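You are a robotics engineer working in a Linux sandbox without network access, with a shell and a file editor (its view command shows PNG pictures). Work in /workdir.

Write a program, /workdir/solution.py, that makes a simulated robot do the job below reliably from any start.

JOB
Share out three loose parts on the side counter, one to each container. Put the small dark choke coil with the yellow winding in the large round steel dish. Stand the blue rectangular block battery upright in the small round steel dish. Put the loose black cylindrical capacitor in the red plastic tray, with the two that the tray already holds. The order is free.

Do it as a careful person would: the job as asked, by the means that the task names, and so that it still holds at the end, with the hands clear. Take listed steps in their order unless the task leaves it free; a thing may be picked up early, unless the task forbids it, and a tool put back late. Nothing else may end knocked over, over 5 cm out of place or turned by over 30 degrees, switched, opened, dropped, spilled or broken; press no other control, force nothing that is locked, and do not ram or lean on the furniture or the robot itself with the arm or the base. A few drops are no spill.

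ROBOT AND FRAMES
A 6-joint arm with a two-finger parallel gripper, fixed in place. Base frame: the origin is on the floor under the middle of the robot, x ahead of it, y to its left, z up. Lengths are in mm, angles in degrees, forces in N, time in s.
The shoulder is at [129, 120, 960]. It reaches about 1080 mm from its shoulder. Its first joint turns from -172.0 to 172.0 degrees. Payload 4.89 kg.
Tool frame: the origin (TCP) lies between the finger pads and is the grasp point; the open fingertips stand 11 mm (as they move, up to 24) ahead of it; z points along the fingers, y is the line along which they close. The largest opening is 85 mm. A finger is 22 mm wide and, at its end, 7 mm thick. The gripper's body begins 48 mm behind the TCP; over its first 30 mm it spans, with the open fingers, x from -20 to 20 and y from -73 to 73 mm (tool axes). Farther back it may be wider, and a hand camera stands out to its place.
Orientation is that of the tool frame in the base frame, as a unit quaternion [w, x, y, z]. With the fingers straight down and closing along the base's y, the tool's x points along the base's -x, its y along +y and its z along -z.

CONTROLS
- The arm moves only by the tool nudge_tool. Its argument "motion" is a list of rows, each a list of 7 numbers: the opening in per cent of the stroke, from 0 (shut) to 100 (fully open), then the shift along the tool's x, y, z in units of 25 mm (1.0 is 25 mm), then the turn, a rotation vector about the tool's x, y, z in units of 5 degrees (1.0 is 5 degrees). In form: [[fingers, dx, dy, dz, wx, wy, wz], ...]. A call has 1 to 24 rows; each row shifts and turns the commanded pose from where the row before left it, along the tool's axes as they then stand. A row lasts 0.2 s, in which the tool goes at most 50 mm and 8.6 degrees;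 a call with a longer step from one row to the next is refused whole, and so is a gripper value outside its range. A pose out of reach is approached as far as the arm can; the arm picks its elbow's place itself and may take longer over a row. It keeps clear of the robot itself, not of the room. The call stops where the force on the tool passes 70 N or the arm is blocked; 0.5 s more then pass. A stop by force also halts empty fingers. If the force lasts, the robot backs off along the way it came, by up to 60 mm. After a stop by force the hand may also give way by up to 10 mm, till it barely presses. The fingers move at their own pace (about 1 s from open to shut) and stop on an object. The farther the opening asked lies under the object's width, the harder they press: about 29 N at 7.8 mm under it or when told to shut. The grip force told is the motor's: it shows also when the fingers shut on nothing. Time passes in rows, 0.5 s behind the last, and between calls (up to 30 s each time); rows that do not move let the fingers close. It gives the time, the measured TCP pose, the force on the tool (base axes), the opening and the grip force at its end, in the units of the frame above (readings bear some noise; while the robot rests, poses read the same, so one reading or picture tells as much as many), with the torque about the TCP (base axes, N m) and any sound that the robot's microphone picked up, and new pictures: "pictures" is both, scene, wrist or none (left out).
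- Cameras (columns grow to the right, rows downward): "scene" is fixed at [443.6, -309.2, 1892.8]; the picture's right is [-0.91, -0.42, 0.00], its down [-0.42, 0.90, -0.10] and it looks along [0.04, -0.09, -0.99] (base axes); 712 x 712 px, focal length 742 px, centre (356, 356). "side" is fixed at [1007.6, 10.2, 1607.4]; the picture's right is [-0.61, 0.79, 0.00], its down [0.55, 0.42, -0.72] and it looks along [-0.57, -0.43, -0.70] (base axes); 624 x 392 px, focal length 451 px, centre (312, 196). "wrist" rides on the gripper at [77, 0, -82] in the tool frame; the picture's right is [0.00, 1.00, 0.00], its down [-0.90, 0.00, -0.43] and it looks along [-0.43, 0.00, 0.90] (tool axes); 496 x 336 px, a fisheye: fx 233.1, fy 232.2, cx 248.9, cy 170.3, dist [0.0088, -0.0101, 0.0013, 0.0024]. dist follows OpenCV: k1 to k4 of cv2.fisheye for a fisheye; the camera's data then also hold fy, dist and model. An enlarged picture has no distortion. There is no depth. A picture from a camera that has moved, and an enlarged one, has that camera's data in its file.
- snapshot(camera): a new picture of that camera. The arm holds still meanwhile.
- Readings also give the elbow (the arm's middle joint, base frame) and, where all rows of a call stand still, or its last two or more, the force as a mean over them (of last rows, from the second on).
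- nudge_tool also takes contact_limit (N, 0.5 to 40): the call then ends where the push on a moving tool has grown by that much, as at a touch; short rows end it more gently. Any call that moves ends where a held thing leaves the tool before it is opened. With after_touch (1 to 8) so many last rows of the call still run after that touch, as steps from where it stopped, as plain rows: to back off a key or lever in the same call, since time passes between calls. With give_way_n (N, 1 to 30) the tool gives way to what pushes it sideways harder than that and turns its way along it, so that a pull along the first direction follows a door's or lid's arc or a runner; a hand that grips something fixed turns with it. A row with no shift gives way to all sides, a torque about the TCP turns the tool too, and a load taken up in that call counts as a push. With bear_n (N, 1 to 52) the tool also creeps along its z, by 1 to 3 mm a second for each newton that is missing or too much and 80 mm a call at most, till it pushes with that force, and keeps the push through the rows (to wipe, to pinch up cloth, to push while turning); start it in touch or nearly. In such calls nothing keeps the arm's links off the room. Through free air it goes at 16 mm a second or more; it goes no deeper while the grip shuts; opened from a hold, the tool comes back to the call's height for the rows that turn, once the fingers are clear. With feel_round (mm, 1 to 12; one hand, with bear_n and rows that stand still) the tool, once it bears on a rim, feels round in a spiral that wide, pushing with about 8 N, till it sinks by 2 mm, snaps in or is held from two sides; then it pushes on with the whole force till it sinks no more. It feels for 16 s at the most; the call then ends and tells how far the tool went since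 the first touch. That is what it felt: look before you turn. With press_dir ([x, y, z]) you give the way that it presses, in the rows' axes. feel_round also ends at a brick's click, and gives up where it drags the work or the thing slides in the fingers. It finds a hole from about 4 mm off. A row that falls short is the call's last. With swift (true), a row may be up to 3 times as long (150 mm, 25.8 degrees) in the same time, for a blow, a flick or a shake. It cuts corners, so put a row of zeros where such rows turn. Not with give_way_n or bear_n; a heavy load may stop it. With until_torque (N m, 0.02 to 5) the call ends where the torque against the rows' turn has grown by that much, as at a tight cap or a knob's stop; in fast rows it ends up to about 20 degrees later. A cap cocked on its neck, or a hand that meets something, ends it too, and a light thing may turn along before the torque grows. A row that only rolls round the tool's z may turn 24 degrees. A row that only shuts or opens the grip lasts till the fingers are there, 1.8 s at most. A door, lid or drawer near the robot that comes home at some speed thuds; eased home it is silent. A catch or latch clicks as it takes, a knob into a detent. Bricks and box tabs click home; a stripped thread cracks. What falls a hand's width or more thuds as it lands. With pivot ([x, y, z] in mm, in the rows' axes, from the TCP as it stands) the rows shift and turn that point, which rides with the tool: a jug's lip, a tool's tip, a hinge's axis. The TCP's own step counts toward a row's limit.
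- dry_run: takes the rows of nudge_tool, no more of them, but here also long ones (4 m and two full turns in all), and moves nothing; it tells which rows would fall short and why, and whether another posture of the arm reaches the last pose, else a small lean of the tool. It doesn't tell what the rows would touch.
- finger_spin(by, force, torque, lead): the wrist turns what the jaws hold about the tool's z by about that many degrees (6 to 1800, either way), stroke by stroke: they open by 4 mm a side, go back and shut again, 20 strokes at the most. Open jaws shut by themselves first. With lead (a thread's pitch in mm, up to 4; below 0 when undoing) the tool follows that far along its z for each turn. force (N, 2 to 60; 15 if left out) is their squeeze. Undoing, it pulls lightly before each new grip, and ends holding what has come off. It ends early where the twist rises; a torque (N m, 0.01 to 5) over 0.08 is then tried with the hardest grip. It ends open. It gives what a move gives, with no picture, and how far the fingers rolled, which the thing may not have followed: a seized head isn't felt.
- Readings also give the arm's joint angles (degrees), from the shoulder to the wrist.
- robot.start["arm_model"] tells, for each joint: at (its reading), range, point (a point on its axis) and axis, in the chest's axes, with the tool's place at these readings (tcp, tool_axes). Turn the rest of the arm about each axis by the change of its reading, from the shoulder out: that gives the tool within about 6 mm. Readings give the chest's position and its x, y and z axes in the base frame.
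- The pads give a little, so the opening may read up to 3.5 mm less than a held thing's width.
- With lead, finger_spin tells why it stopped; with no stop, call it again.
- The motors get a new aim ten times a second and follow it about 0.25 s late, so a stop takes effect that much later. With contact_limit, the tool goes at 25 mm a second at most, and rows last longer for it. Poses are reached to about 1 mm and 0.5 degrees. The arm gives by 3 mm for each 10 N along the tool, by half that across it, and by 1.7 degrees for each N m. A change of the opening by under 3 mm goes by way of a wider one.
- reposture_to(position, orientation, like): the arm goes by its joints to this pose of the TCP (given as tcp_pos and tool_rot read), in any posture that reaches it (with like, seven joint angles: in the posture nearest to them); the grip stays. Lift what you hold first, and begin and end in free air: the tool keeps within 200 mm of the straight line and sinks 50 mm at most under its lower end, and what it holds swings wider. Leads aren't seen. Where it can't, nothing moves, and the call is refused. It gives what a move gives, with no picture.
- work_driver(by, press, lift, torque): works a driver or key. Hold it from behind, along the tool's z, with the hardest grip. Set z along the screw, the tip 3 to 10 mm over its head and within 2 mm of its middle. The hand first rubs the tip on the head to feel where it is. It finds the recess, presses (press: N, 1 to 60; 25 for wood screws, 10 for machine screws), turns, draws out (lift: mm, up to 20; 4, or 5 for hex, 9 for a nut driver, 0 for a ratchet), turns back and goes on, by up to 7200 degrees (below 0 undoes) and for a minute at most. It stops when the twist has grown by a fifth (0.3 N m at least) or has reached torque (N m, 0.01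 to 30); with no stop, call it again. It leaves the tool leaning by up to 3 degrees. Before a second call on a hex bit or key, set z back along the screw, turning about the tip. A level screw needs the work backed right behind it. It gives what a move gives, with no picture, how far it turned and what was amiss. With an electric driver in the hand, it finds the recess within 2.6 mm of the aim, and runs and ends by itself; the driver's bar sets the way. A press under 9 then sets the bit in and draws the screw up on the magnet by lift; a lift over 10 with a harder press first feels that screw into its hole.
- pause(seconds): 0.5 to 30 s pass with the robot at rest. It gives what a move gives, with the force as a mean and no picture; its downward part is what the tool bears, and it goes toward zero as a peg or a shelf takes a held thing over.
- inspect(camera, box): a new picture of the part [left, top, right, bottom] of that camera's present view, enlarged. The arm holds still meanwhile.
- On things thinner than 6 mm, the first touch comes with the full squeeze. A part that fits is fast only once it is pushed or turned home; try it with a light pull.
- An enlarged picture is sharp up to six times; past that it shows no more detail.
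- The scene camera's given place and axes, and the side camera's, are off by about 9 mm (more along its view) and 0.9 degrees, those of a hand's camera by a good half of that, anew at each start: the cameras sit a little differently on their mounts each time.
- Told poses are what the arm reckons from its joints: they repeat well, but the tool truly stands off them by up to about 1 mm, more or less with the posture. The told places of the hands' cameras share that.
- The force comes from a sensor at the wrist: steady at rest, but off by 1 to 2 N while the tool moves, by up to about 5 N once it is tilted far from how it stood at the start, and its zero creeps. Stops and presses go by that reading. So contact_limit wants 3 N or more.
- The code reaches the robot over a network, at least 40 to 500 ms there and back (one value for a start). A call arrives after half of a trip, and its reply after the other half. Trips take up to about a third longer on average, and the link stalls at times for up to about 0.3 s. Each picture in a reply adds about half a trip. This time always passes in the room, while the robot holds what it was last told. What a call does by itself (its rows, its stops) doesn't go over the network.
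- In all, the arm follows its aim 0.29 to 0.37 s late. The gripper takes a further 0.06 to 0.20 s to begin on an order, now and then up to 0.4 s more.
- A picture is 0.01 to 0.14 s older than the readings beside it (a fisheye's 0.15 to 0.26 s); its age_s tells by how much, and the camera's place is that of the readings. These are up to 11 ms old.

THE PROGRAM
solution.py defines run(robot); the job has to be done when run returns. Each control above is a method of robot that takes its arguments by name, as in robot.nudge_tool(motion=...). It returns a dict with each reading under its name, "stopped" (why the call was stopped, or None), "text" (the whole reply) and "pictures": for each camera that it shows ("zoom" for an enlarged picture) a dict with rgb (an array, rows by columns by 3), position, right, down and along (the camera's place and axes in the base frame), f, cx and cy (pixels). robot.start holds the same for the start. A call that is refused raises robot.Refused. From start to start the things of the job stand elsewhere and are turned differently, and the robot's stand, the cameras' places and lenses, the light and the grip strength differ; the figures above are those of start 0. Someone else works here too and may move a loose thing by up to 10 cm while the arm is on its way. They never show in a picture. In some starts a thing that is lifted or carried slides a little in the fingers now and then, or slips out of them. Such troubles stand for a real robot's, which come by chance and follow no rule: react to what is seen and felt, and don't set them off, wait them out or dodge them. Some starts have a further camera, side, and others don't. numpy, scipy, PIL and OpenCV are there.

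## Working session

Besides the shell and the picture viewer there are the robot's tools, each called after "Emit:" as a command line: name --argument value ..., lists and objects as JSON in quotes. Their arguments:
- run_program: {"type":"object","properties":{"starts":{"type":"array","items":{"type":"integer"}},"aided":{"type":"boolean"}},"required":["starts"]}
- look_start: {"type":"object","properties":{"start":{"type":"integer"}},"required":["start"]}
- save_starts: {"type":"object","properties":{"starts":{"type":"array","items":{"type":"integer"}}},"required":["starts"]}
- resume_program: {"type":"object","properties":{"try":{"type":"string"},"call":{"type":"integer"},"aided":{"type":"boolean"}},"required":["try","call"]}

Start 0 reads:
time_s: 0.0
tcp_pos: [481.9, -88.1, 1235.6]
tool_rot: [0.0, 0.0, 1.0, 0.0]
wrist_force: [0.0, 0.0, 0.0]
wrist_torque: [0.0, 0.0, 0.0]
finger_gap: 85.2
finger_force: 0.1
joint angles: [-29.9, -9.5, 0.0, 85.0, 75.5, 90.0, -29.9]
elbow: [3.0, 41.2, 1379.0]
chest position: [0.1, 0.0, 959.9]
chest axes: [[1.0, 0.0002, 0.0], [-0.0002, 1.0, 0.0], [0.0, 0.0, 1.0]]
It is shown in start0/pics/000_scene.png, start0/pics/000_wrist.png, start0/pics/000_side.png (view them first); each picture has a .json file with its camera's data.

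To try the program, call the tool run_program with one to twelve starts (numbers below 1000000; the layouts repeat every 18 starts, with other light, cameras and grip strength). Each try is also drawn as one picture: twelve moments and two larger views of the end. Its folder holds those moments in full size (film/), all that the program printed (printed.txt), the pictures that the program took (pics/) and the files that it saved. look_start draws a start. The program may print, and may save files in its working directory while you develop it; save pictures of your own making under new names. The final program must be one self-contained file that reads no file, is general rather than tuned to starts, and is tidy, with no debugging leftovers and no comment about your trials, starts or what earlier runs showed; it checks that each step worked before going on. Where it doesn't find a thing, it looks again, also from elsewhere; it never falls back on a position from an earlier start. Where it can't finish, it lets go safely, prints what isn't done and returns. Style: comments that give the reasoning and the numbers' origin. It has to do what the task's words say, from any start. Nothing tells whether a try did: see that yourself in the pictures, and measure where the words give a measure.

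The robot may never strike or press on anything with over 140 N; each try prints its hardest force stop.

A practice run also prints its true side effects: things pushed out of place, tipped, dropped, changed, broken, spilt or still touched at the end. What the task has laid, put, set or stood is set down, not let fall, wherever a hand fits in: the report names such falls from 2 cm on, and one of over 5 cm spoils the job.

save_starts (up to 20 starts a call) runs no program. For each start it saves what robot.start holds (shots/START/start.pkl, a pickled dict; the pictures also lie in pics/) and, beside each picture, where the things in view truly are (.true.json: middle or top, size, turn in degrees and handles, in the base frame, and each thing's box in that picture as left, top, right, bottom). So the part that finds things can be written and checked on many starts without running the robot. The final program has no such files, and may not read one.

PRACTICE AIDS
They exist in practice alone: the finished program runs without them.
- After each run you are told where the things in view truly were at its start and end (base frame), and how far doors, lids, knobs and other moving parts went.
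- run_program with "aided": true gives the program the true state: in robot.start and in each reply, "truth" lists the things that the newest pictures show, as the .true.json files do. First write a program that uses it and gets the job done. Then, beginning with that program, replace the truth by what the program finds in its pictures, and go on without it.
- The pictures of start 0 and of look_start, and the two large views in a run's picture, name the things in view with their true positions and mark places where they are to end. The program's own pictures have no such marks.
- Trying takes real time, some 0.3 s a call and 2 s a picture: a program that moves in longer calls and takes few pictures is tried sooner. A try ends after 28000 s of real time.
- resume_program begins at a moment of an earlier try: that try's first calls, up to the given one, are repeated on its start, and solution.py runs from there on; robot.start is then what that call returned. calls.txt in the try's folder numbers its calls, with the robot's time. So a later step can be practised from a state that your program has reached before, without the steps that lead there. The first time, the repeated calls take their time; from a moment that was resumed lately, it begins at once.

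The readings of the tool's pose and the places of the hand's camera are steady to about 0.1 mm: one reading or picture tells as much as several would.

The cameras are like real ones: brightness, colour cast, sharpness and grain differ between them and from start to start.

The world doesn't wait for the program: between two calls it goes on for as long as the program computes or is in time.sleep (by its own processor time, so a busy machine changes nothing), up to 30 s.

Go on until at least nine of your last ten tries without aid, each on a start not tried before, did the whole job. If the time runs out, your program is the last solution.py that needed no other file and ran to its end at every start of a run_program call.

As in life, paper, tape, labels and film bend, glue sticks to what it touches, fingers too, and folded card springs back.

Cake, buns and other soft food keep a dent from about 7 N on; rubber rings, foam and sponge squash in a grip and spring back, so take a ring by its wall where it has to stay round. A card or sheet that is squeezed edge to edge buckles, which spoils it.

```bash
cd /workdir; ls -laR . | head -50; cat start0/pics/*.json; nproc; python3 -V; pip list 2>/dev/null
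```

```text
.:
total 16
drwxr-xr-x  4 agent agent 4096 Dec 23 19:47 .
drwxr-xr-x 22 root  root  4096 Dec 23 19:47 ..
drwxr-xr-x  2 agent agent 4096 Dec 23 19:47 pics
drwxr-xr-x  3 agent agent 4096 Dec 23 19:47 start0

./pics:
total 8
drwxr-xr-x 2 agent agent 4096 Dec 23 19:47 .
drwxr-xr-x 4 agent agent 4096 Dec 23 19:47 ..

./start0:
total 12
drwxr-xr-x 3 agent agent 4096 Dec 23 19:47 .
drwxr-xr-x 4 agent agent 4096 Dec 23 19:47 ..
drwxr-xr-x 2 agent agent 4096 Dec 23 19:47 pics

./start0/pics:
total 1352
drwxr-xr-x 2 agent agent   4096 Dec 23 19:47 .
drwxr-xr-x 3 agent agent   4096 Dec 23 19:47 ..
-rw-r--r-- 1 agent agent    198 Jan  1  1970 000_scene.json
-rw-r--r-- 1 agent agent 764404 Jan  1  1970 000_scene.png
-rw-r--r-- 1 agent agent    196 Jan  1  1970 000_side.json
-rw-r--r-- 1 agent agent 378101 Jan  1  1970 000_side.png
-rw-r--r-- 1 agent agent    270 Jan  1  1970 000_wrist.json
-rw-r--r-- 1 agent agent 213953 Jan  1  1970 000_wrist.png
{"position": [443.6, -309.2, 1892.8], "right": [-0.9087, -0.4175, 0.0], "down": [-0.4153, 0.9038, -0.1029], "along": [0.0429, -0.0935, -0.9947], "f": 741.7, "cx": 356.0, "cy": 356.0, "age_s": 0.026}{"position": [1007.6, 10.2, 1607.4], "right": [-0.6076, 0.7942, 0.0], "down": [0.5547, 0.4243, -0.7157], "along": [-0.5685, -0.4349, -0.6984], "f": 451.3, "cx": 312.0, "cy": 196.0, "age_s": 0.041}{"position": [405.6, -87.3, 1316.6], "right": [-0.0002, 1.0, 0.0012], "down": [0.9023, -0.0004, 0.4312], "along": [0.4312, 0.0012, -0.9023], "f": 233.1, "cx": 248.9, "cy": 170.3, "fy": 232.2, "dist": [0.0088, -0.0101, 0.0013, 0.0024], "model": "fisheye", "age_s": 0.157}2
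Python 3.13.15
```

View /workdir/start0/pics/000_scene.png

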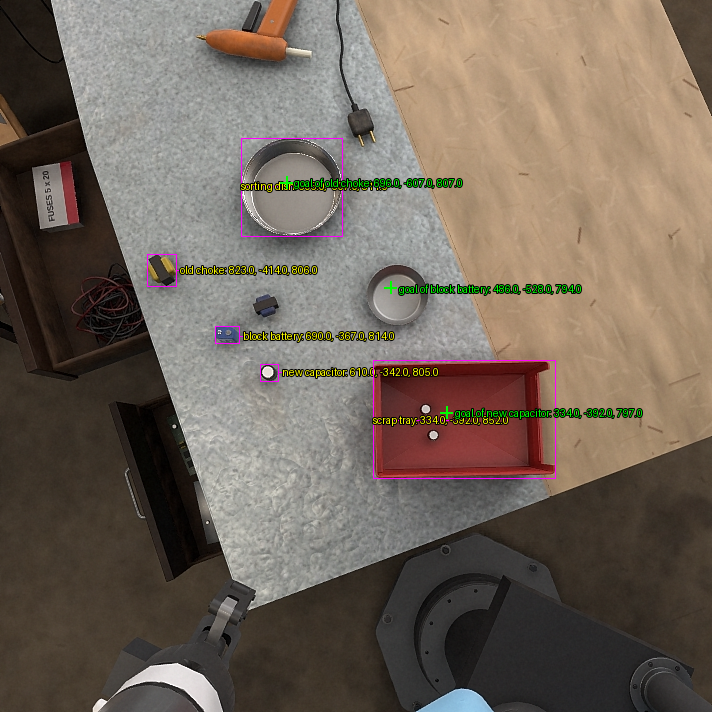

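View /workdir/start0/pics/000_wrist.png

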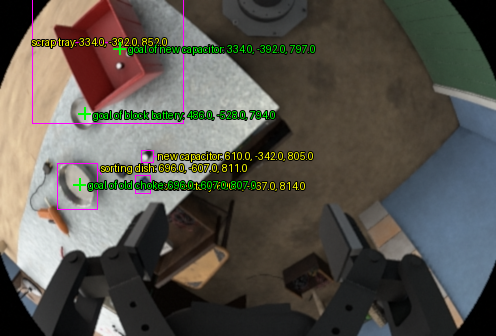

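View /workdir/start0/pics/000_side.png

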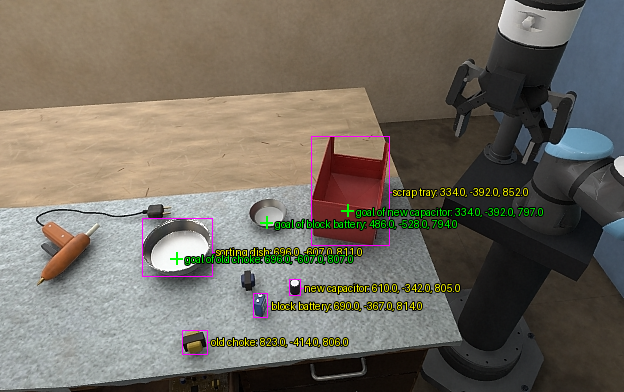

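Emit:
save_starts --starts '[0,1,2,3,4,5,6,7,8,9,10,11,12,13,14,15,16,17]'

```text
shots/0: start.pkl, pics/000_scene.true.json, pics/000_wrist.true.json, pics/000_side.true.json
shots/1: start.pkl, pics/000_scene.true.json, pics/000_wrist.true.json, pics/000_side.true.json
shots/2: start.pkl, pics/000_scene.true.json, pics/000_wrist.true.json, pics/000_side.true.json
shots/3: start.pkl, pics/000_scene.true.json, pics/000_wrist.true.json, pics/000_side.true.json
shots/4: start.pkl, pics/000_scene.true.json, pics/000_wrist.true.json, pics/000_side.true.json
shots/5: start.pkl, pics/000_scene.true.json, pics/000_wrist.true.json, pics/000_side.true.json
shots/6: start.pkl, pics/000_scene.true.json, pics/000_wrist.true.json, pics/000_side.true.json
shots/7: start.pkl, pics/000_scene.true.json, pics/000_wrist.true.json, pics/000_side.true.json
shots/8: start.pkl, pics/000_scene.true.json, pics/000_wrist.true.json, pics/000_side.true.json
shots/9: start.pkl, pics/000_scene.true.json, pics/000_wrist.true.json, pics/000_side.true.json
shots/10: start.pkl, pics/000_scene.true.json, pics/000_wrist.true.json, pics/000_side.true.json
shots/11: start.pkl, pics/000_scene.true.json, pics/000_wrist.true.json, pics/000_side.true.json
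shots/12: start.pkl, pics/000_scene.true.json, pics/000_wrist.true.json, pics/000_side.true.json
shots/13: start.pkl, pics/000_scene.true.json, pics/000_wrist.true.json, pics/000_side.true.json
shots/14: start.pkl, pics/000_scene.true.json, pics/000_wrist.true.json, pics/000_side.true.json
shots/15: start.pkl, pics/000_scene.true.json, pics/000_wrist.true.json, pics/000_side.true.json
shots/16: start.pkl, pics/000_scene.true.json, pics/000_wrist.true.json, pics/000_side.true.json
shots/17: start.pkl, pics/000_scene.true.json, pics/000_wrist.true.json, pics/000_side.true.json
```

```bash
cd /workdir; ls shots/0/pics; cat shots/0/pics/000_scene.true.json; echo; python3 -c "
import pickle
d=pickle.load(open('shots/0/start.pkl','rb'))
for k,v in d.items():
    if k=='pictures':
        for c,p in v.items(): print(c,{a:(b if a!='rgb' else b.shape) for a,b in p.items()})
    else: print(k,v)
import cv2,scipy,numpy,PIL; print(cv2.__version__,scipy.__version__,numpy.__version__,PIL.__version__)
"; python3 -c "import matplotlib"; python3 -c "import sklearn";python3 -c "import torch"
```

```text
000_scene.json
000_scene.png
000_scene.true.json
000_side.json
000_side.png
000_side.true.json
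000_wrist.json
000_wrist.png
000_wrist.true.json
{"time_s": 0.0, "things": [{"name": "old choke", "centre": [823.0, -414.0, 806.0], "size": [40.0, 34.0, 32.0], "yaw": 145.0, "tilt": 0, "foot_top_z": [790.0, 822.0], "box": [147, 254, 176, 286]}, {"name": "sorting dish", "centre": [696.0, -607.0, 811.0], "size": [150.0, 146.0, 42.0], "yaw": -91.0, "tilt": 0, "foot_top_z": [790.0, 832.0], "box": [241, 138, 342, 236]}, {"name": "block battery", "centre": [690.0, -367.0, 814.0], "size": [26.0, 18.0, 48.0], "yaw": -158.0, "tilt": 0, "foot_top_z": [790.0, 838.0], "box": [215, 326, 239, 343]}, {"name": "screw dish", "top": [486.0, -528.0, 794.0], "size": [55.0, 55.0], "yaw": 3.0}, {"name": "new capacitor", "centre": [610.0, -342.0, 805.0], "size": [22.0, 21.0, 30.0], "yaw": 41.0, "tilt": 0, "foot_top_z": [790.0, 820.0], "box": [260, 364, 278, 381]}, {"name": "scrap tray", "centre": [334.0, -392.0, 852.0], "size": [150.0, 235.0, 125.0], "yaw": -64.0, "tilt": 0, "foot_top_z": [790.0, 915.0], "handles": [[231.0, -442.0, 855.0]], "box": [373, 360, 555, 478]}]}
stopped None
text time_s: 0.0
tcp_pos: [481.9, -88.1, 1235.6]
tool_rot: [0.0, 0.0, 1.0, 0.0]
wrist_force: [0.0, 0.0, 0.0]
wrist_torque: [0.0, 0.0, 0.0]
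finger_gap: 85.2
finger_force: 0.1
joint angles: [-29.9, -9.5, 0.0, 85.0, 75.5, 90.0, -29.9]
elbow: [3.0, 41.2, 1379.0]
chest position: [0.1, 0.0, 959.9]
chest axes: [[1.0, 0.0002, 0.0], [-0.0002, 1.0, 0.0], [0.0, 0.0, 1.0]]
time_s 0.0
tcp_pos [481.9, -88.1, 1235.6]
tool_rot [0.0, 0.0, 1.0, 0.0]
wrist_force [0.0, 0.0, 0.0]
wrist_torque [0.0, 0.0, 0.0]
finger_gap 85.2
finger_force 0.1
joint angles [-29.9, -9.5, 0.0, 85.0, 75.5, 90.0, -29.9]
elbow [3.0, 41.2, 1379.0]
chest position [0.1, 0.0, 959.9]
chest axes [[1.0, 0.0002, 0.0], [-0.0002, 1.0, 0.0], [0.0, 0.0, 1.0]]
scene {'position': array([ 443.6, -309.2, 1892.8]), 'right': array([-0.9087, -0.4175,  0.    ]), 'down': array([-0.4153,  0.9038, -0.1029]), 'along': array([ 0.0429, -0.0935, -0.9947]), 'f': 741.7, 'cx': 356.0, 'cy': 356.0, 'age_s': 0.026, 'rgb': (712, 712, 3)}
wrist {'position': array([ 405.6,  -87.3, 1316.6]), 'right': array([-2.0e-04,  1.0e+00,  1.2e-03]), 'down': array([ 9.023e-01, -4.000e-04,  4.312e-01]), 'along': array([ 0.4312,  0.0012, -0.9023]), 'f': 233.1, 'cx': 248.9, 'cy': 170.3, 'fy': 232.2, 'dist': array([ 0.0088, -0.0101,  0.0013,  0.0024]), 'model': 'fisheye', 'age_s': 0.157, 'rgb': (336, 496, 3)}
side {'position': array([1007.6,   10.2, 1607.4]), 'right': array([-0.6076,  0.7942,  0.    ]), 'down': array([ 0.5547,  0.4243, -0.7157]), 'along': array([-0.5685, -0.4349, -0.6984]), 'f': 451.3, 'cx': 312.0, 'cy': 196.0, 'age_s': 0.041, 'rgb': (392, 624, 3)}
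arm_model {'at': [-29.92, -9.46, 0.0, 84.95, 75.5, 90.01, -29.95], 'range': [[-170.0, 170.0], [-95.0, 112.0], [0.0, 0.0], [2.0, 164.0], [-66.0, 273.0], [-170.0, 170.0], [-175.0, 175.0]], 'point': [[60.0, 0.0, 0.0], [128.8, 119.6, 0.0], [128.8, 119.6, 0.0], [3.0, 40.9, 419.2], [331.9, -148.4, 517.4], [395.3, -38.3, 517.4], [481.9, -88.2, 417.4]], 'axis': [[0.0, 0.0, 1.0], [0.4988, 0.8667, 0.0], [0.0, 0.0, 0.0], [0.4988, 0.8667, 0.0], [-0.4988, -0.8667, 0.0], [-0.8667, 0.4988, -0.0001], [0.0, -0.0002, -1.0]], 'slides': [False, False, False, False, False, False, False], 'tcp': [481.9, -88.3, 275.4], 'tool_axes': [[-1.0, -0.0004, 0.0], [-0.0004, 1.0, -0.0002], [0.0, -0.0002, -1.0]]}
4.12.0 1.16.1 2.3.5 12.3.0Traceback (most recent call last):
  File "<string>", line 1, in <module>
    import matplotlib
ModuleNotFoundError: No module named 'matplotlib'
Traceback (most recent call last):
  File "<string>", line 1, in <module>
    import sklearn
ModuleNotFoundError: No module named 'sklearn'
Traceback (most recent call last):
  File "<string>", line 1, in <module>
    import torch
ModuleNotFoundError: No module named 'torch'
```

```bash
cd /workdir; mkdir -p tmp; python3 -c "
import pickle,cv2,numpy as np
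ims=[]
for i in range(18):
    d=pickle.load(open(f'shots/{i}/start.pkl','rb'))
    print(i,d['tcp_pos'],d['tool_rot'],list(d['pictures']),d['pictures']['scene']['rgb'].shape,d['pictures']['scene']['position'],d['pictures']['scene']['along'],d['pictures']['scene']['f'], d['pictures']['wrist']['rgb'].shape,d['pictures']['wrist']['f'])
    im=cv2.resize(d['pictures']['scene']['rgb'][...,::-1],(660,660),interpolation=cv2.INTER_AREA)
    cv2.putText(im,str(i),(10,30),0,1,(0,255,255),2)
    ims.append(im)
for k in range(3):
    cv2.imwrite(f'tmp/m{k}.png',np.vstack([np.hstack(ims[6*k:6*k+3]),np.hstack(ims[6*k+3:6*k+6])]))
"
```

```text
0 [481.9, -88.1, 1235.6] [0.0, 0.0, 1.0, 0.0] ['scene', 'wrist', 'side'] (712, 712, 3) [ 443.6 -309.2 1892.8] [ 0.0429 -0.0935 -0.9947] 741.7 (336, 496, 3) 233.1
1 [343.2, -337.8, 1158.6] [0.0, 0.0, 1.0, 0.0] ['scene', 'wrist', 'side'] (712, 712, 3) [ 560.5 -624.5 1888.4] [-0.0366  0.2115 -0.9767] 798.9 (336, 496, 3) 233.1
2 [499.7, -104.2, 1197.2] [0.0, 0.0, 1.0, 0.0] ['scene', 'wrist', 'side'] (712, 712, 3) [ 274.7 -466.5 1829.4] [ 0.3463  0.1748 -0.9217] 844.9 (336, 496, 3) 233.1
3 [541.8, 30.2, 1214.8] [0.0, -0.001, 1.0, -0.001] ['scene', 'wrist', 'side'] (712, 712, 3) [ 385.2 -178.4 1891.4] [ 0.0933 -0.2764 -0.9565] 682.1 (336, 496, 3) 233.1
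4 [569.2, 84.9, 1186.0] [0.0, 0.0, 1.0, 0.0] ['scene', 'wrist', 'side'] (712, 712, 3) [ 220.  -226.3 1858.5] [ 0.2782 -0.0543 -0.959 ] 713.4 (336, 496, 3) 233.1
5 [548.7, -114.4, 1178.4] [-0.001, 0.001, 1.0, 0.0] ['scene', 'wrist', 'side'] (712, 712, 3) [ 397.3 -394.7 1903.7] [-0.0212  0.0726 -0.9971] 669.6 (336, 496, 3) 233.1
6 [462.5, -315.8, 1149.7] [-0.002, 0.0, 1.0, 0.0] ['scene', 'wrist', 'side'] (712, 712, 3) [ 731.1 -174.6 1868.7] [-0.2523 -0.0886 -0.9636] 695.1 (336, 496, 3) 233.1
7 [513.5, -225.2, 1214.4] [0.0, 0.0, 1.0, 0.0] ['scene', 'wrist', 'side'] (712, 712, 3) [ 590.9 -470.9 1865. ] [-0.0145  0.1147 -0.9933] 939.0 (336, 496, 3) 233.1
8 [539.5, -152.3, 1163.9] [0.001, 0.0, 1.0, 0.0] ['scene', 'wrist', 'side'] (712, 712, 3) [ 846.3 -451.6 1833.5] [-0.4281  0.1095 -0.8971] 717.6 (336, 496, 3) 233.1
9 [223.5, -498.8, 1144.3] [0.0, 0.0, 1.0, 0.0] ['scene', 'wrist', 'side'] (712, 712, 3) [ 310.  -285.7 1869.9] [ 0.0971 -0.0322 -0.9947] 614.4 (336, 496, 3) 233.1
10 [497.4, -258.0, 1154.1] [0.0, 0.0, 1.0, 0.0] ['scene', 'wrist', 'side'] (712, 712, 3) [ 317.5 -662.1 1824.2] [ 0.0603  0.2847 -0.9567] 614.6 (336, 496, 3) 233.1
11 [316.7, -406.2, 1178.0] [0.0, 0.0, 1.0, 0.0] ['scene', 'wrist', 'side'] (712, 712, 3) [ 527.4 -427.3 1905.8] [-0.0712  0.1735 -0.9823] 646.7 (336, 496, 3) 233.1
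12 [314.0, -419.4, 1159.9] [0.0, 0.0, 1.0, 0.0] ['scene', 'wrist', 'side'] (712, 712, 3) [ 480.2 -234.  1881.1] [-0.1006 -0.1269 -0.9868] 594.4 (336, 496, 3) 233.1
13 [560.8, 3.4, 1161.7] [0.001, 0.0, 1.0, 0.001] ['scene', 'wrist', 'side'] (712, 712, 3) [ 230.  -524.5 1845.9] [ 0.2254  0.3365 -0.9143] 596.1 (336, 496, 3) 233.1
14 [593.3, 48.4, 1139.4] [-0.001, 0.0, 1.0, 0.0] ['scene', 'wrist', 'side'] (712, 712, 3) [ 844.2 -324.  1885.2] [-0.4266  0.0141 -0.9043] 625.0 (336, 496, 3) 233.1
15 [448.9, -334.7, 1207.5] [0.0, 0.0, 1.0, 0.0] ['scene', 'wrist', 'side'] (712, 712, 3) [ 860.1 -272.6 1850.1] [-0.3614 -0.1209 -0.9246] 708.1 (336, 496, 3) 233.1
16 [436.8, -311.3, 1137.5] [0.0, 0.0, 1.0, 0.0] ['scene', 'wrist', 'side'] (712, 712, 3) [ 430.1 -464.7 1848.5] [ 0.1217  0.019  -0.9924] 976.1 (336, 496, 3) 233.1
17 [132.1, -544.7, 1150.4] [0.0, 0.0, 1.0, -0.001] ['scene', 'wrist', 'side'] (712, 712, 3) [ 397.7 -683.7 1827.3] [ 0.101   0.284  -0.9535] 620.5 (336, 496, 3) 233.1
```

View /workdir/tmp/m0.png

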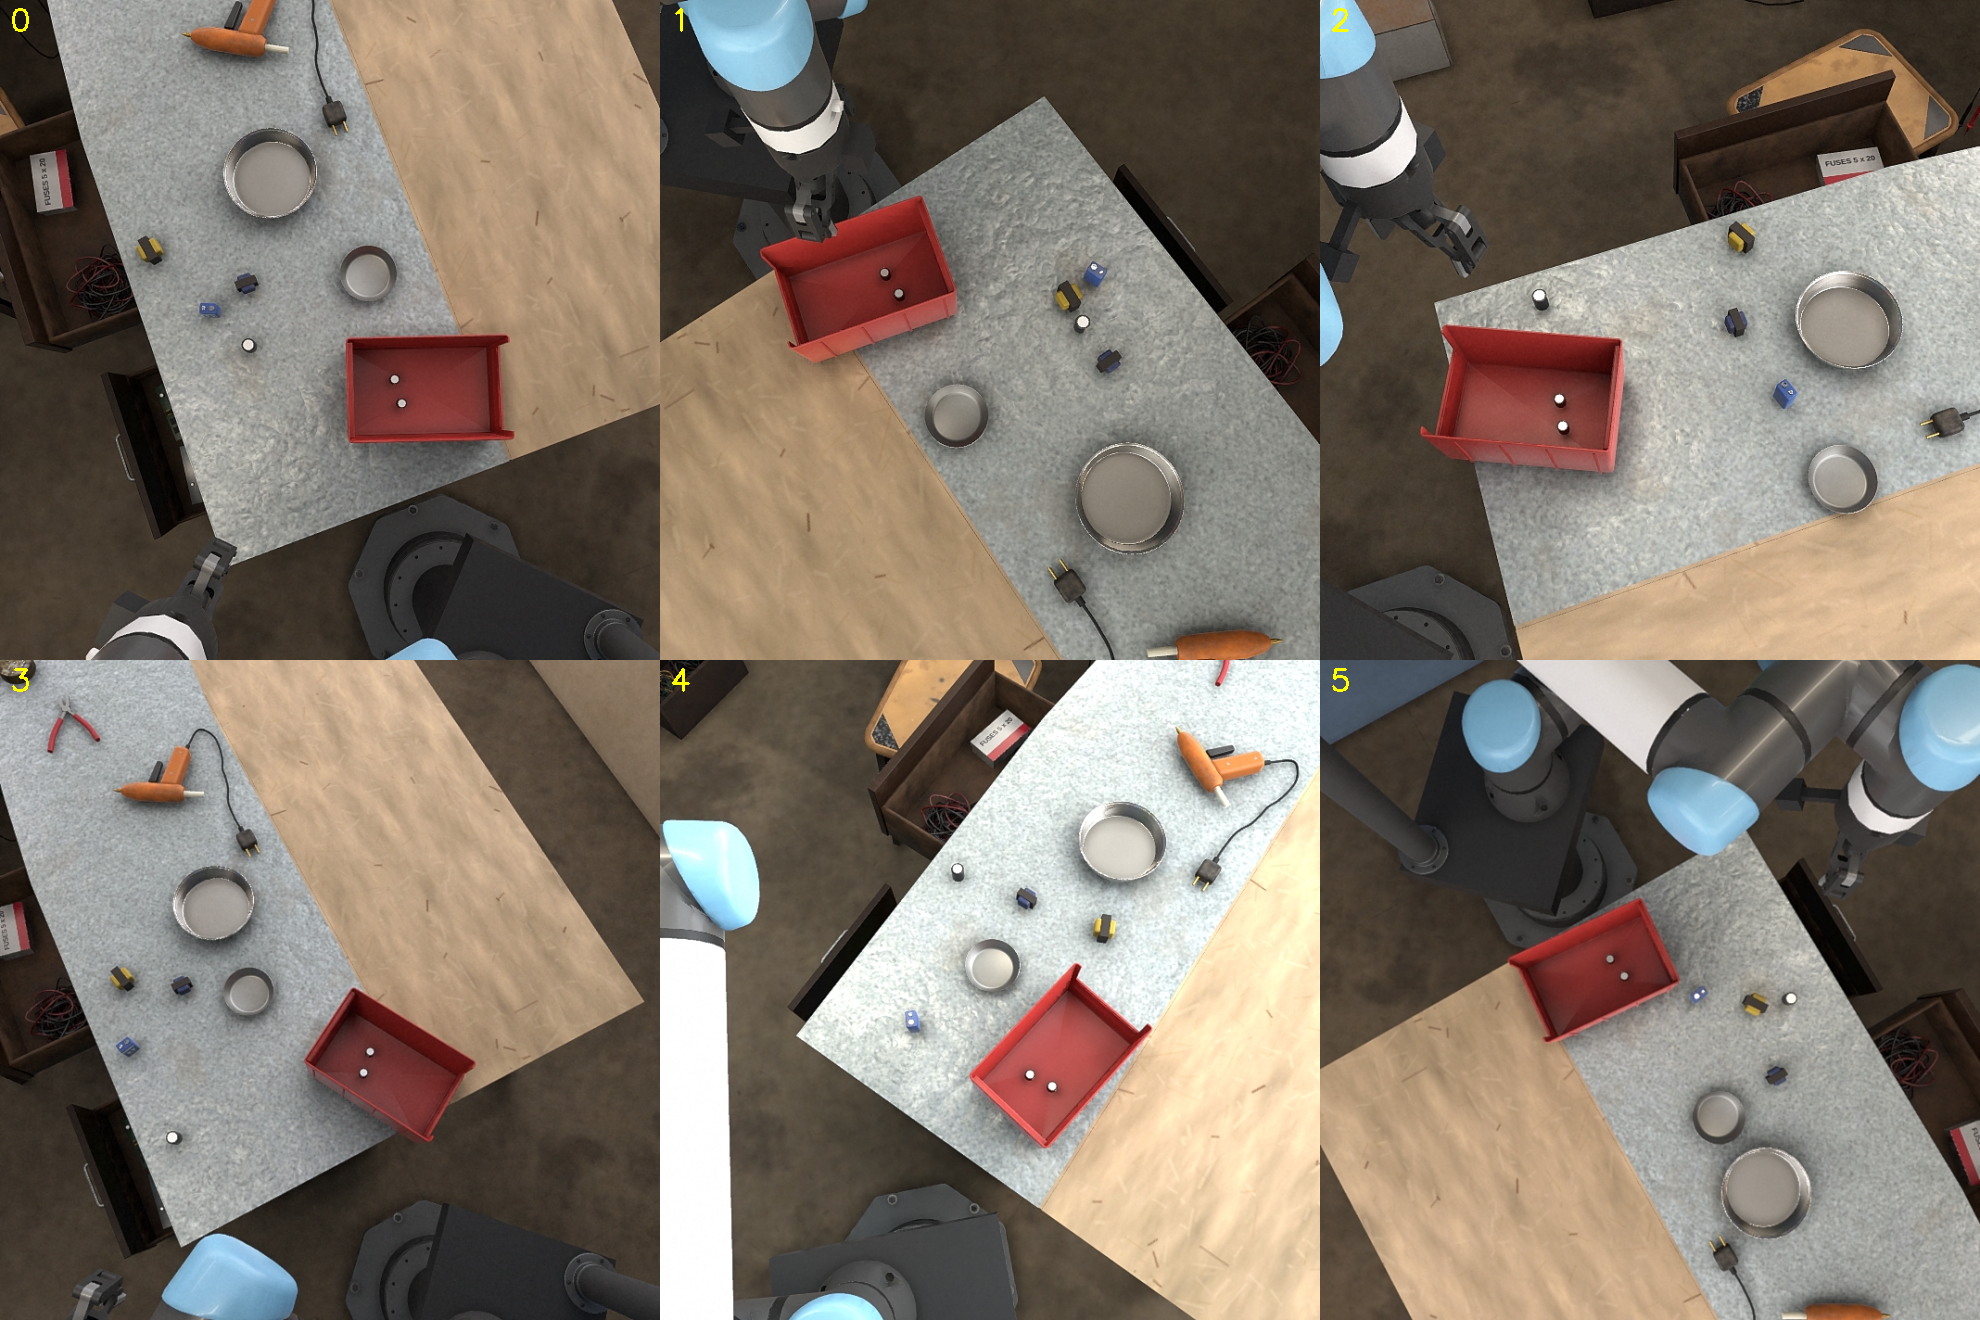

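View /workdir/tmp/m1.png

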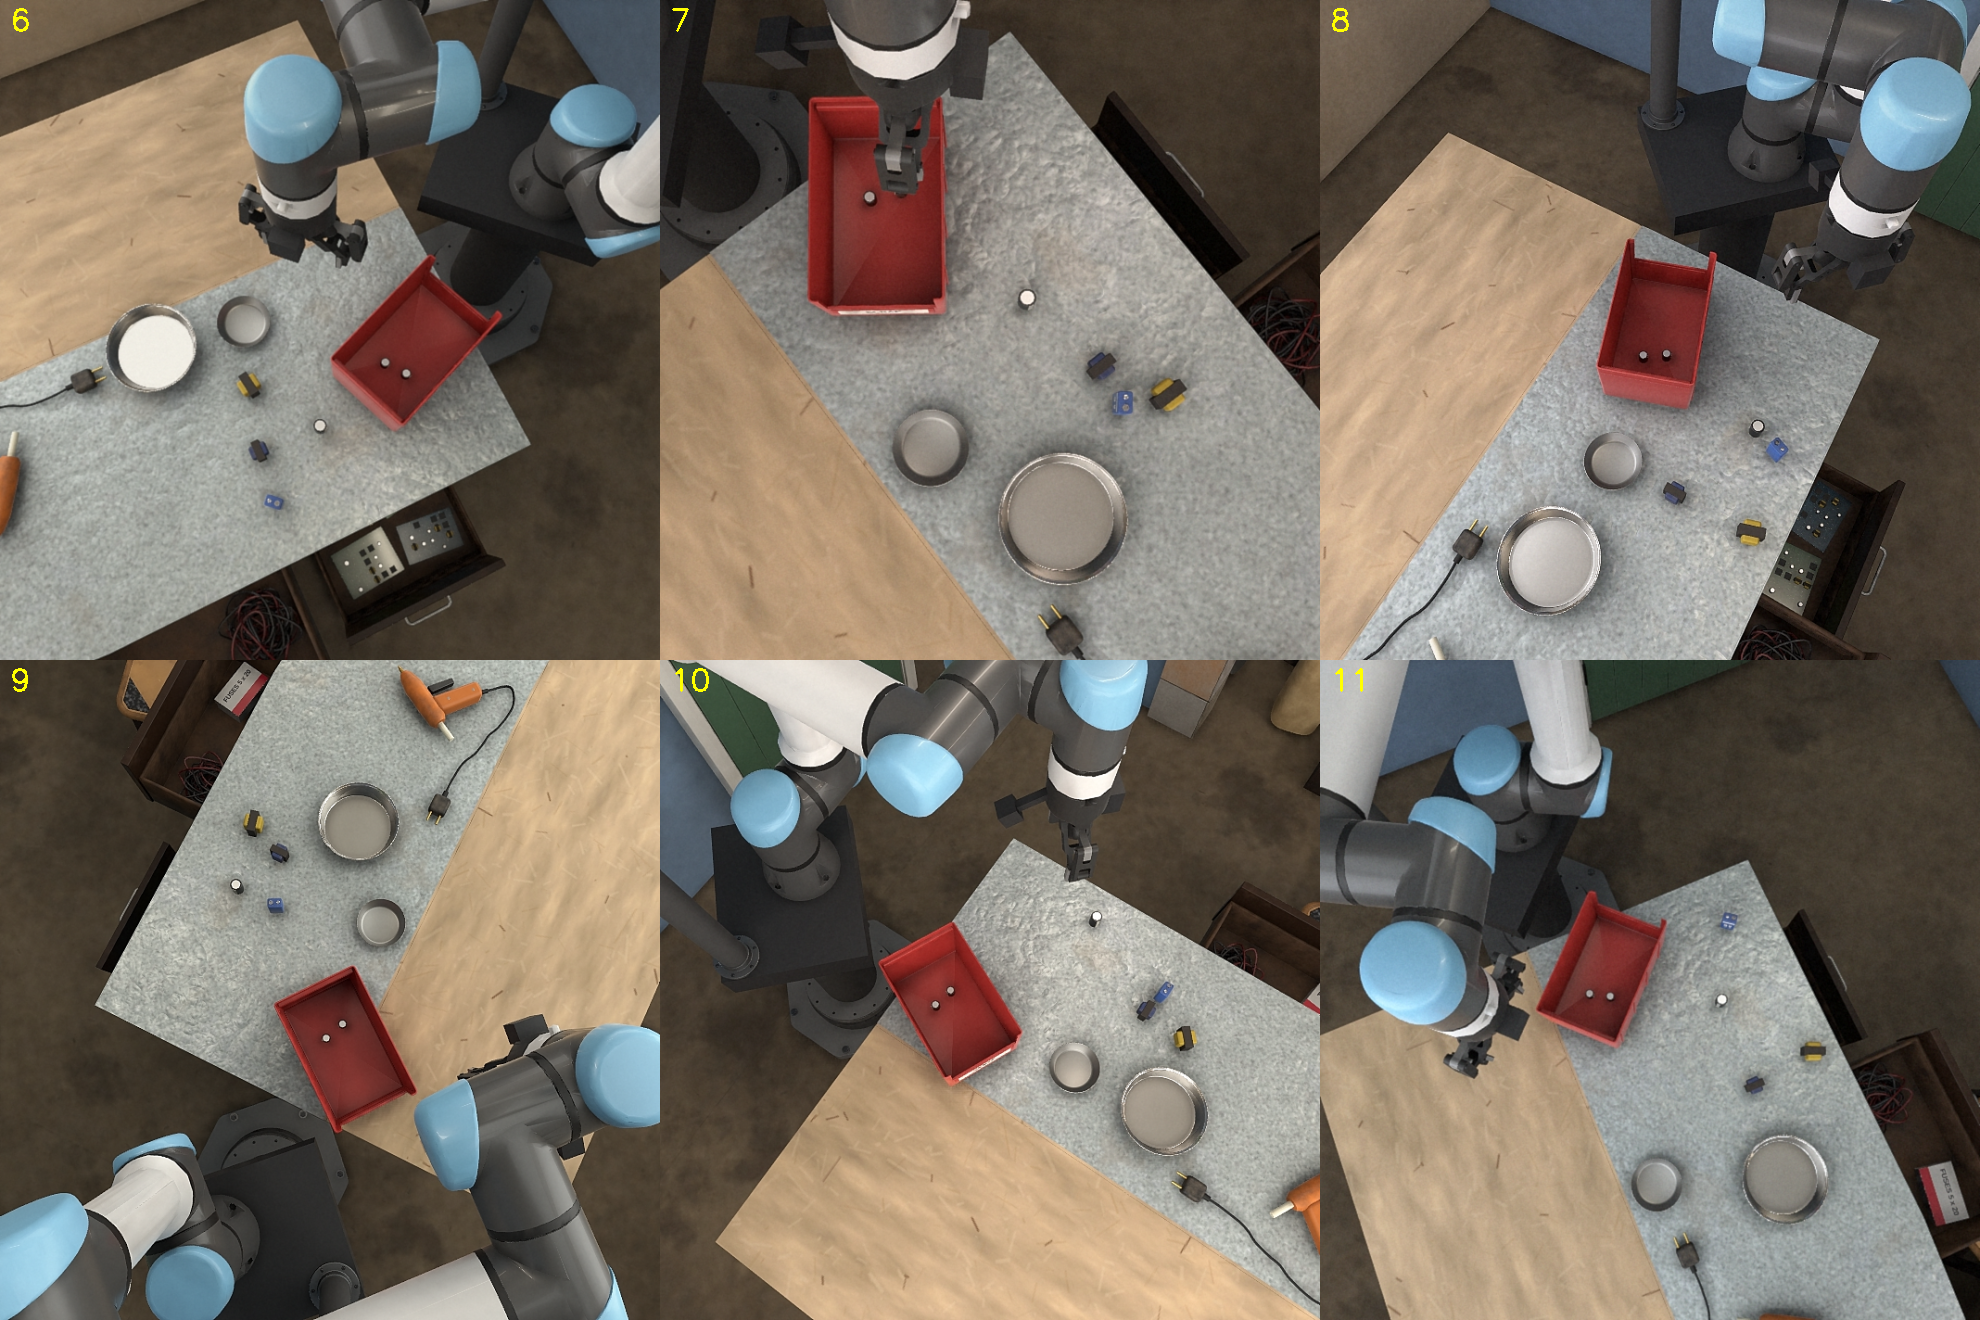

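View /workdir/tmp/m2.png

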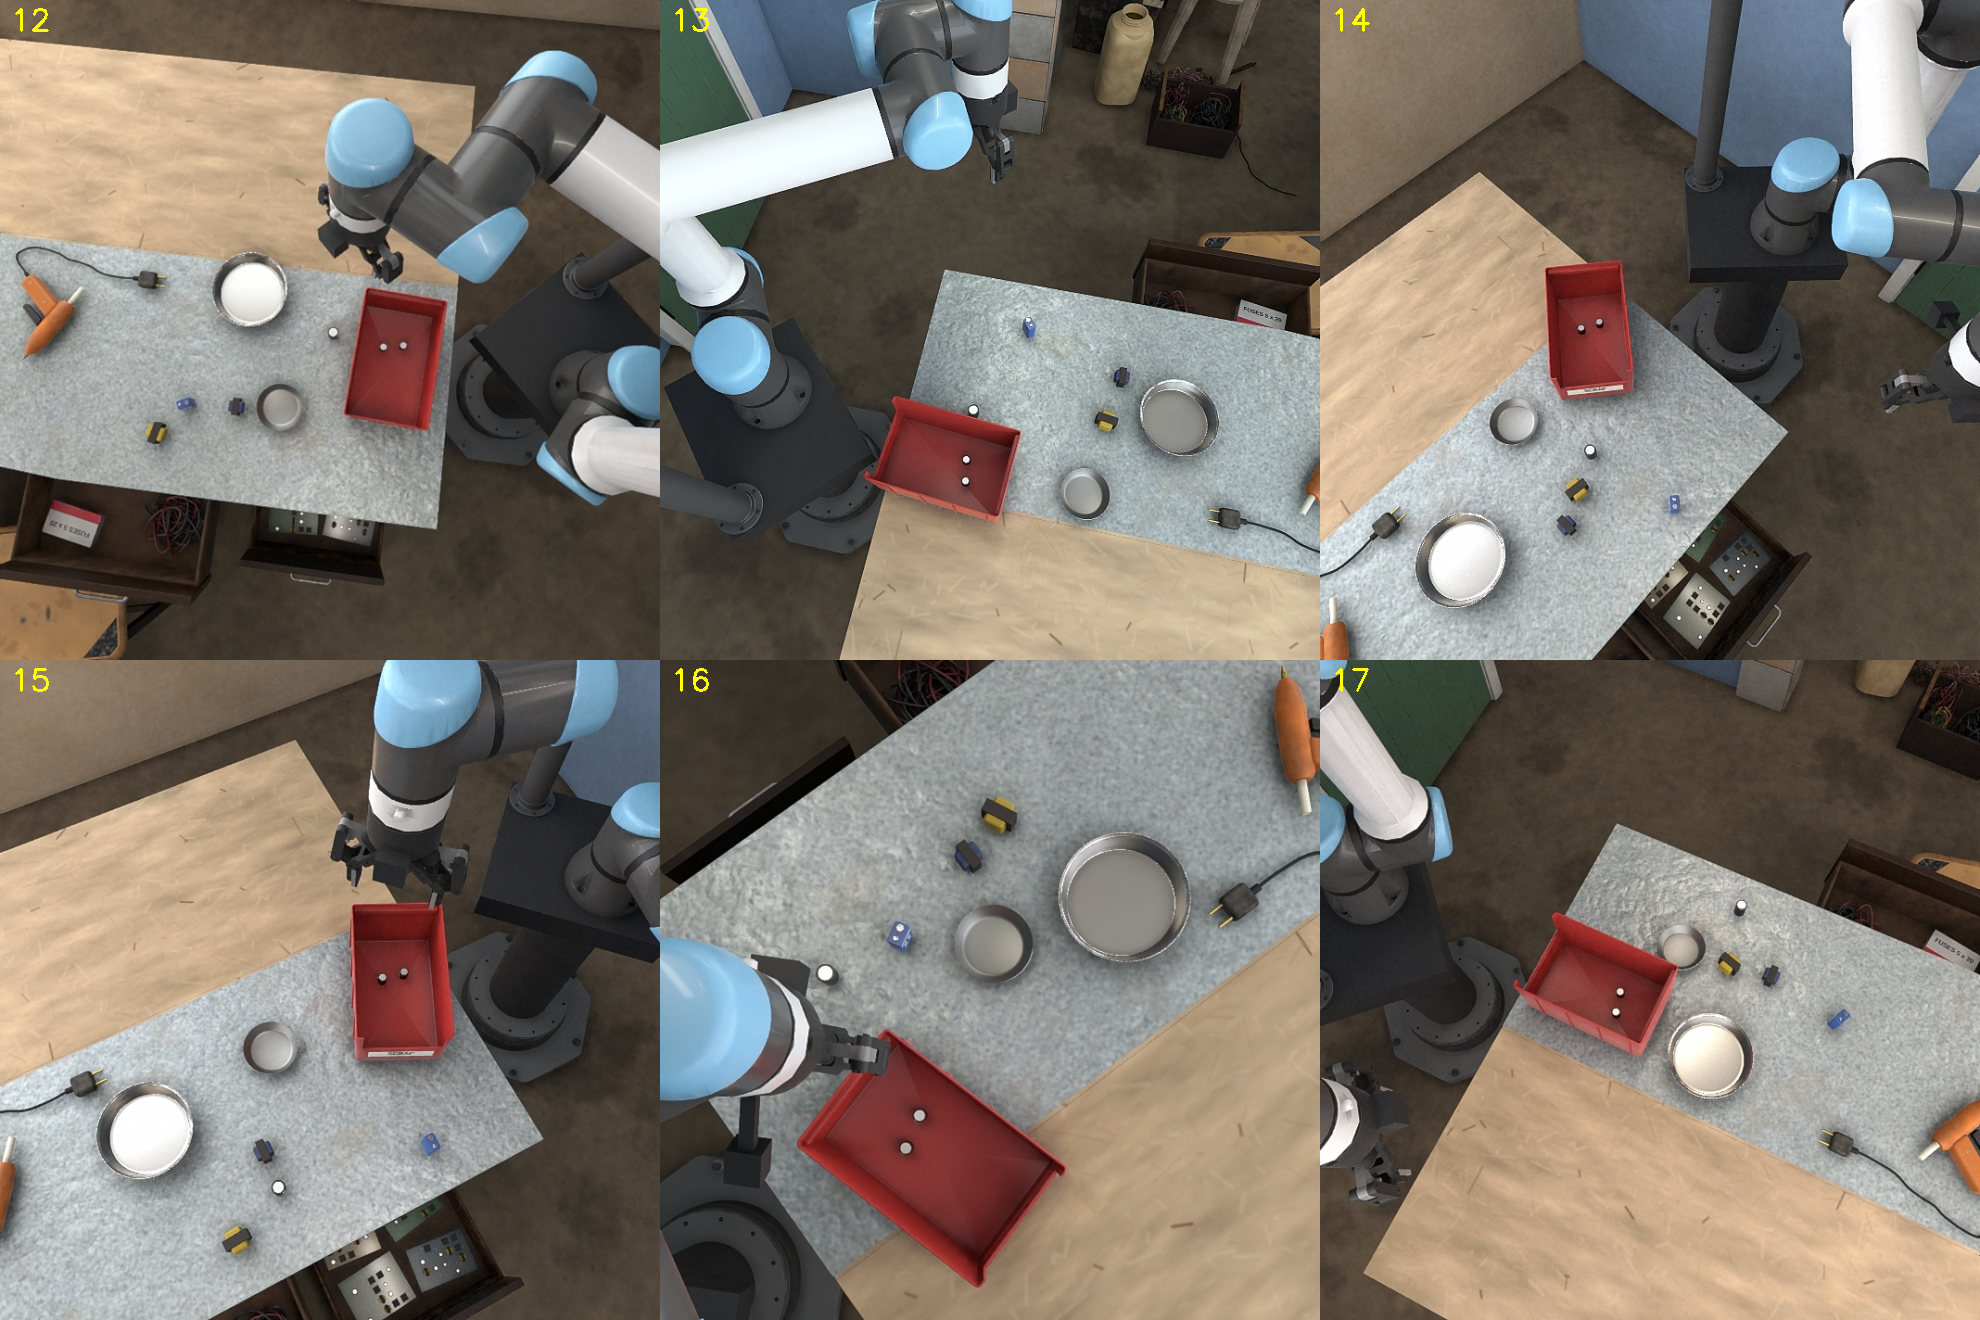

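```bash
cd /workdir; python3 -c "
import json
for i in range(18):
    T={}
    for c in ['scene','side','wrist']:
        for t in json.load(open(f'shots/{i}/pics/000_{c}.true.json'))['things']:
            T.setdefault(t['name'],(t,[]))[1].append(c[:2])
    print(i)
    for n in sorted(T):
        t,c=T[n]
        print('  ',n,[int(x) for x in t.get('centre',t.get('top'))],[int(x) for x in t['size']],int(t['yaw']),t.get('foot_top_z'),''.join(c))
"
```

```text
0
   block battery [690, -367, 814] [26, 18, 48] -158 [790.0, 838.0] scsiwr
   new capacitor [610, -342, 805] [22, 21, 30] 41 [790.0, 820.0] scsiwr
   old choke [823, -414, 806] [40, 34, 32] 145 [790.0, 822.0] scsiwr
   scrap tray [334, -392, 852] [150, 235, 125] -64 [790.0, 915.0] scsiwr
   screw dish [486, -528, 794] [55, 55] 3 None scsiwr
   sorting dish [696, -607, 811] [150, 146, 42] -91 [790.0, 832.0] scsiwr
1
   block battery [653, -270, 814] [26, 18, 48] 155 [790.0, 838.0] scsiwr
   burst capacitor [342, -322, 803] [16, 15, 18] -150 [794.0, 812.0] scscsisiwrwr
   new capacitor [646, -347, 805] [22, 21, 30] 41 [790.0, 820.0] scsiwr
   old choke [620, -309, 806] [40, 34, 32] -50 [790.0, 822.0] scsiwr
   scrap tray [326, -354, 852] [150, 235, 125] -60 [790.0, 915.0] scsiwr
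   screw dish [488, -513, 794] [55, 55] 62 None scscsisiwrwr
   sorting dish [745, -585, 811] [150, 146, 42] 96 [790.0, 832.0] scsiwr
2
   block battery [656, -466, 814] [26, 18, 48] 62 [790.0, 838.0] scsiwr
   burst capacitor [512, -190, 803] [16, 15, 18] 111 [794.0, 812.0] scscsisiwrwr
   new capacitor [635, -89, 805] [22, 21, 30] 33 [790.0, 820.0] scsiwr
   old choke [859, -310, 806] [40, 34, 32] 69 [790.0, 822.0] scsiwr
   scrap tray [483, -169, 852] [150, 235, 125] -159 [790.0, 915.0] scsiwr
   screw dish [583, -580, 794] [55, 55] -174 None scsiwr
   sorting dish [792, -503, 811] [150, 146, 42] -49 [790.0, 832.0] scsiwr
3
   block battery [774, -294, 814] [26, 18, 48] -122 [790.0, 838.0] scsiwr
   new capacitor [639, -174, 805] [22, 21, 30] 116 [790.0, 820.0] scsiwr
   old choke [836, -409, 806] [40, 34, 32] 149 [790.0, 822.0] scsiwr
   scrap tray [331, -392, 852] [150, 235, 125] -105 [790.0, 915.0] scsiwr
   screw dish [608, -458, 794] [55, 55] -71 None scsiwr
   sorting dish [725, -595, 811] [150, 146, 42] -43 [790.0, 832.0] scsiwr
4
   block battery [477, -136, 814] [26, 18, 48] 177 [790.0, 838.0] scsiwr
   new capacitor [727, -253, 805] [22, 21, 30] 94 [790.0, 820.0] scsiwr
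   old choke [579, -478, 806] [40, 34, 32] 160 [790.0, 822.0] scsiwr
   scrap tray [368, -349, 852] [150, 235, 125] 36 [790.0, 915.0] scsiwr
   screw dish [549, -281, 794] [55, 55] -154 None scsiwr
   sorting dish [722, -539, 811] [150, 146, 42] -117 [790.0, 832.0] scsiwr
5
   block battery [455, -295, 814] [26, 18, 48] -127 [790.0, 838.0] scsiwr
   new capacitor [611, -260, 805] [22, 21, 30] 71 [790.0, 820.0] scsiwr
   old choke [555, -285, 806] [40, 34, 32] -12 [790.0, 822.0] scsiwr
   scrap tray [279, -309, 852] [150, 235, 125] -50 [790.0, 915.0] scsiwr
   screw dish [543, -491, 794] [55, 55] 129 None scsiwr
   sorting dish [648, -588, 811] [150, 146, 42] -135 [790.0, 832.0] scsiwr
6
   block battery [759, -271, 814] [26, 18, 48] 92 [790.0, 838.0] scsiwr
   burst capacitor [485, -178, 803] [16, 15, 18] 157 [794.0, 812.0] scscsisiwrwr
   new capacitor [622, -245, 805] [22, 21, 30] 172 [790.0, 820.0] scsiwr
   old choke [598, -380, 806] [40, 34, 32] 54 [790.0, 822.0] scscsisiwrwr
   scrap tray [455, -146, 852] [150, 235, 125] -113 [790.0, 915.0] scsiwr
   screw dish [498, -430, 794] [55, 55] -175 None scscsisiwrwr
   sorting dish [596, -552, 811] [150, 146, 42] 50 [790.0, 832.0] scsiwr
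7
   block battery [757, -402, 814] [26, 18, 48] -85 [790.0, 838.0] scsiwr
   burst capacitor [457, -173, 803] [16, 15, 18] -82 [794.0, 812.0] scscsisiwrwr
   new capacitor [629, -290, 805] [22, 21, 30] 33 [790.0, 820.0] scsiwr
   old choke [812, -385, 806] [40, 34, 32] -136 [790.0, 822.0] scsiwr
   scrap tray [445, -216, 852] [150, 235, 125] 8 [790.0, 915.0] scsiwr
   screw dish [536, -484, 794] [55, 55] 14 None scsiwr
   sorting dish [700, -544, 811] [150, 146, 42] -135 [790.0, 832.0] scsiwr
8
   block battery [637, -187, 814] [26, 18, 48] -158 [790.0, 838.0] scsiwr
   burst capacitor [432, -310, 803] [16, 15, 18] 154 [794.0, 812.0] scscsisiwrwr
   new capacitor [594, -205, 805] [22, 21, 30] -54 [790.0, 820.0] scsiwr
   old choke [745, -266, 806] [40, 34, 32] 63 [790.0, 822.0] scscsisiwrwr
   scrap tray [397, -315, 852] [150, 235, 125] -116 [790.0, 915.0] scsiwr
   screw dish [585, -440, 794] [55, 55] 0 None scsiwr
   sorting dish [706, -564, 811] [150, 146, 42] -57 [790.0, 832.0] scsiwr
9
   block battery [596, -286, 814] [26, 18, 48] 73 [790.0, 838.0] scsiwr
   burst capacitor [348, -333, 803] [16, 15, 18] -173 [794.0, 812.0] scscsisiwrwr
   new capacitor [656, -229, 805] [22, 21, 30] -124 [790.0, 820.0] scsiwr
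   old choke [763, -296, 806] [40, 34, 32] -31 [790.0, 822.0] scsiwr
   scrap tray [306, -320, 852] [150, 235, 125] -83 [790.0, 915.0] scsiwr
   screw dish [503, -462, 794] [55, 55] 51 None scscsisiwrwr
   sorting dish [694, -482, 811] [150, 146, 42] -52 [790.0, 832.0] scsiwr
10
   block battery [697, -405, 814] [26, 18, 48] 44 [790.0, 838.0] scsiwr
   burst capacitor [307, -321, 803] [16, 15, 18] -71 [794.0, 812.0] scscsisiwrwr
   new capacitor [612, -233, 805] [22, 21, 30] 5 [790.0, 820.0] scsiwr
   old choke [712, -497, 806] [40, 34, 32] -97 [790.0, 822.0] scscsisiwrwr
   scrap tray [303, -365, 852] [150, 235, 125] 19 [790.0, 915.0] scsiwr
   screw dish [500, -508, 794] [55, 55] 17 None scscsisiwrwr
   sorting dish [629, -615, 811] [150, 146, 42] -135 [790.0, 832.0] scsiwr
11
   block battery [540, -50, 814] [26, 18, 48] 8 [790.0, 838.0] scsiwr
   burst capacitor [345, -280, 803] [16, 15, 18] 90 [794.0, 812.0] scscsisiwrwr
   new capacitor [581, -200, 805] [22, 21, 30] -11 [790.0, 820.0] scsiwr
   old choke [772, -226, 806] [40, 34, 32] 21 [790.0, 822.0] scsiwr
   scrap tray [363, -240, 852] [150, 235, 125] 180 [790.0, 915.0] scsiwr
   screw dish [591, -555, 794] [55, 55] -36 None scsiwr
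   sorting dish [794, -460, 811] [150, 146, 42] -118 [790.0, 832.0] scsiwr
12
   block battery [695, -459, 814] [26, 18, 48] 162 [790.0, 838.0] scsiwr
   burst capacitor [323, -311, 803] [16, 15, 18] 42 [794.0, 812.0] scscsisiwrwr
   new capacitor [384, -394, 805] [22, 21, 30] -149 [790.0, 820.0] scsiwr
   old choke [774, -450, 806] [40, 34, 32] -147 [790.0, 822.0] scsiwr
   scrap tray [332, -276, 852] [150, 235, 125] 132 [790.0, 915.0] scsiwr
   screw dish [556, -344, 794] [55, 55] -137 None scscsisiwrwr
   sorting dish [462, -562, 811] [150, 146, 42] 40 [790.0, 832.0] scsiwr
13
   block battery [562, -170, 814] [26, 18, 48] 84 [790.0, 838.0] scsiwr
   new capacitor [369, -256, 805] [22, 21, 30] 76 [790.0, 820.0] scsiwr
   old choke [575, -414, 806] [40, 34, 32] -53 [790.0, 822.0] scsiwr
   scrap tray [272, -317, 852] [150, 235, 125] -139 [790.0, 915.0] scsiwr
   screw dish [456, -500, 794] [55, 55] -71 None scsiwr
   sorting dish [688, -487, 811] [150, 146, 42] 135 [790.0, 832.0] scsiwr
14
   block battery [665, -276, 814] [26, 18, 48] 2 [790.0, 838.0] scsiwr
   new capacitor [564, -426, 805] [22, 21, 30] -117 [790.0, 820.0] scsiwr
   old choke [632, -450, 806] [40, 34, 32] -52 [790.0, 822.0] scsiwr
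   scrap tray [337, -427, 852] [150, 235, 125] 95 [790.0, 915.0] scsiwr
   screw dish [501, -573, 794] [55, 55] 162 None scsiwr
   sorting dish [745, -639, 811] [150, 146, 42] -130 [790.0, 832.0] scsiwr
15
   block battery [637, -186, 814] [26, 18, 48] -135 [790.0, 838.0] scsiwr
   burst capacitor [385, -339, 803] [16, 15, 18] 20 [794.0, 812.0] scscsisiwrwr
   new capacitor [774, -389, 805] [22, 21, 30] 163 [790.0, 820.0] scsiwr
   old choke [863, -422, 806] [40, 34, 32] -41 [790.0, 822.0] scsiwr
   scrap tray [407, -310, 852] [150, 235, 125] 110 [790.0, 915.0] scsiwr
   screw dish [566, -481, 794] [55, 55] -165 None scsiwr
   sorting dish [759, -614, 811] [150, 146, 42] -37 [790.0, 832.0] scsiwr
16
   block battery [586, -332, 814] [26, 18, 48] -15 [790.0, 838.0] scsiwr
   burst capacitor [387, -385, 803] [16, 15, 18] -119 [794.0, 812.0] scscsisiwrwr
   new capacitor [531, -255, 805] [22, 21, 30] 96 [790.0, 820.0] scsiwr
   old choke [747, -424, 806] [40, 34, 32] 70 [790.0, 822.0] scscsisiwrwr
   scrap tray [352, -411, 852] [150, 235, 125] -29 [790.0, 915.0] scsiwr
   screw dish [594, -440, 794] [55, 55] -133 None scscsisiwrwr
   sorting dish [665, -580, 811] [150, 146, 42] -135 [790.0, 832.0] scsiwr
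17
   block battery [808, -552, 814] [26, 18, 48] 23 [790.0, 838.0] scsiwr
   new capacitor [728, -284, 805] [22, 21, 30] -135 [790.0, 820.0] scsiwr
   old choke [663, -383, 806] [40, 34, 32] 118 [790.0, 822.0] scsiwr
   scrap tray [417, -361, 852] [150, 235, 125] -135 [790.0, 915.0] scsiwr
   screw dish [590, -322, 794] [55, 55] 145 None scsiwr
   sorting dish [561, -536, 811] [150, 146, 42] 49 [790.0, 832.0] scsiwr
```

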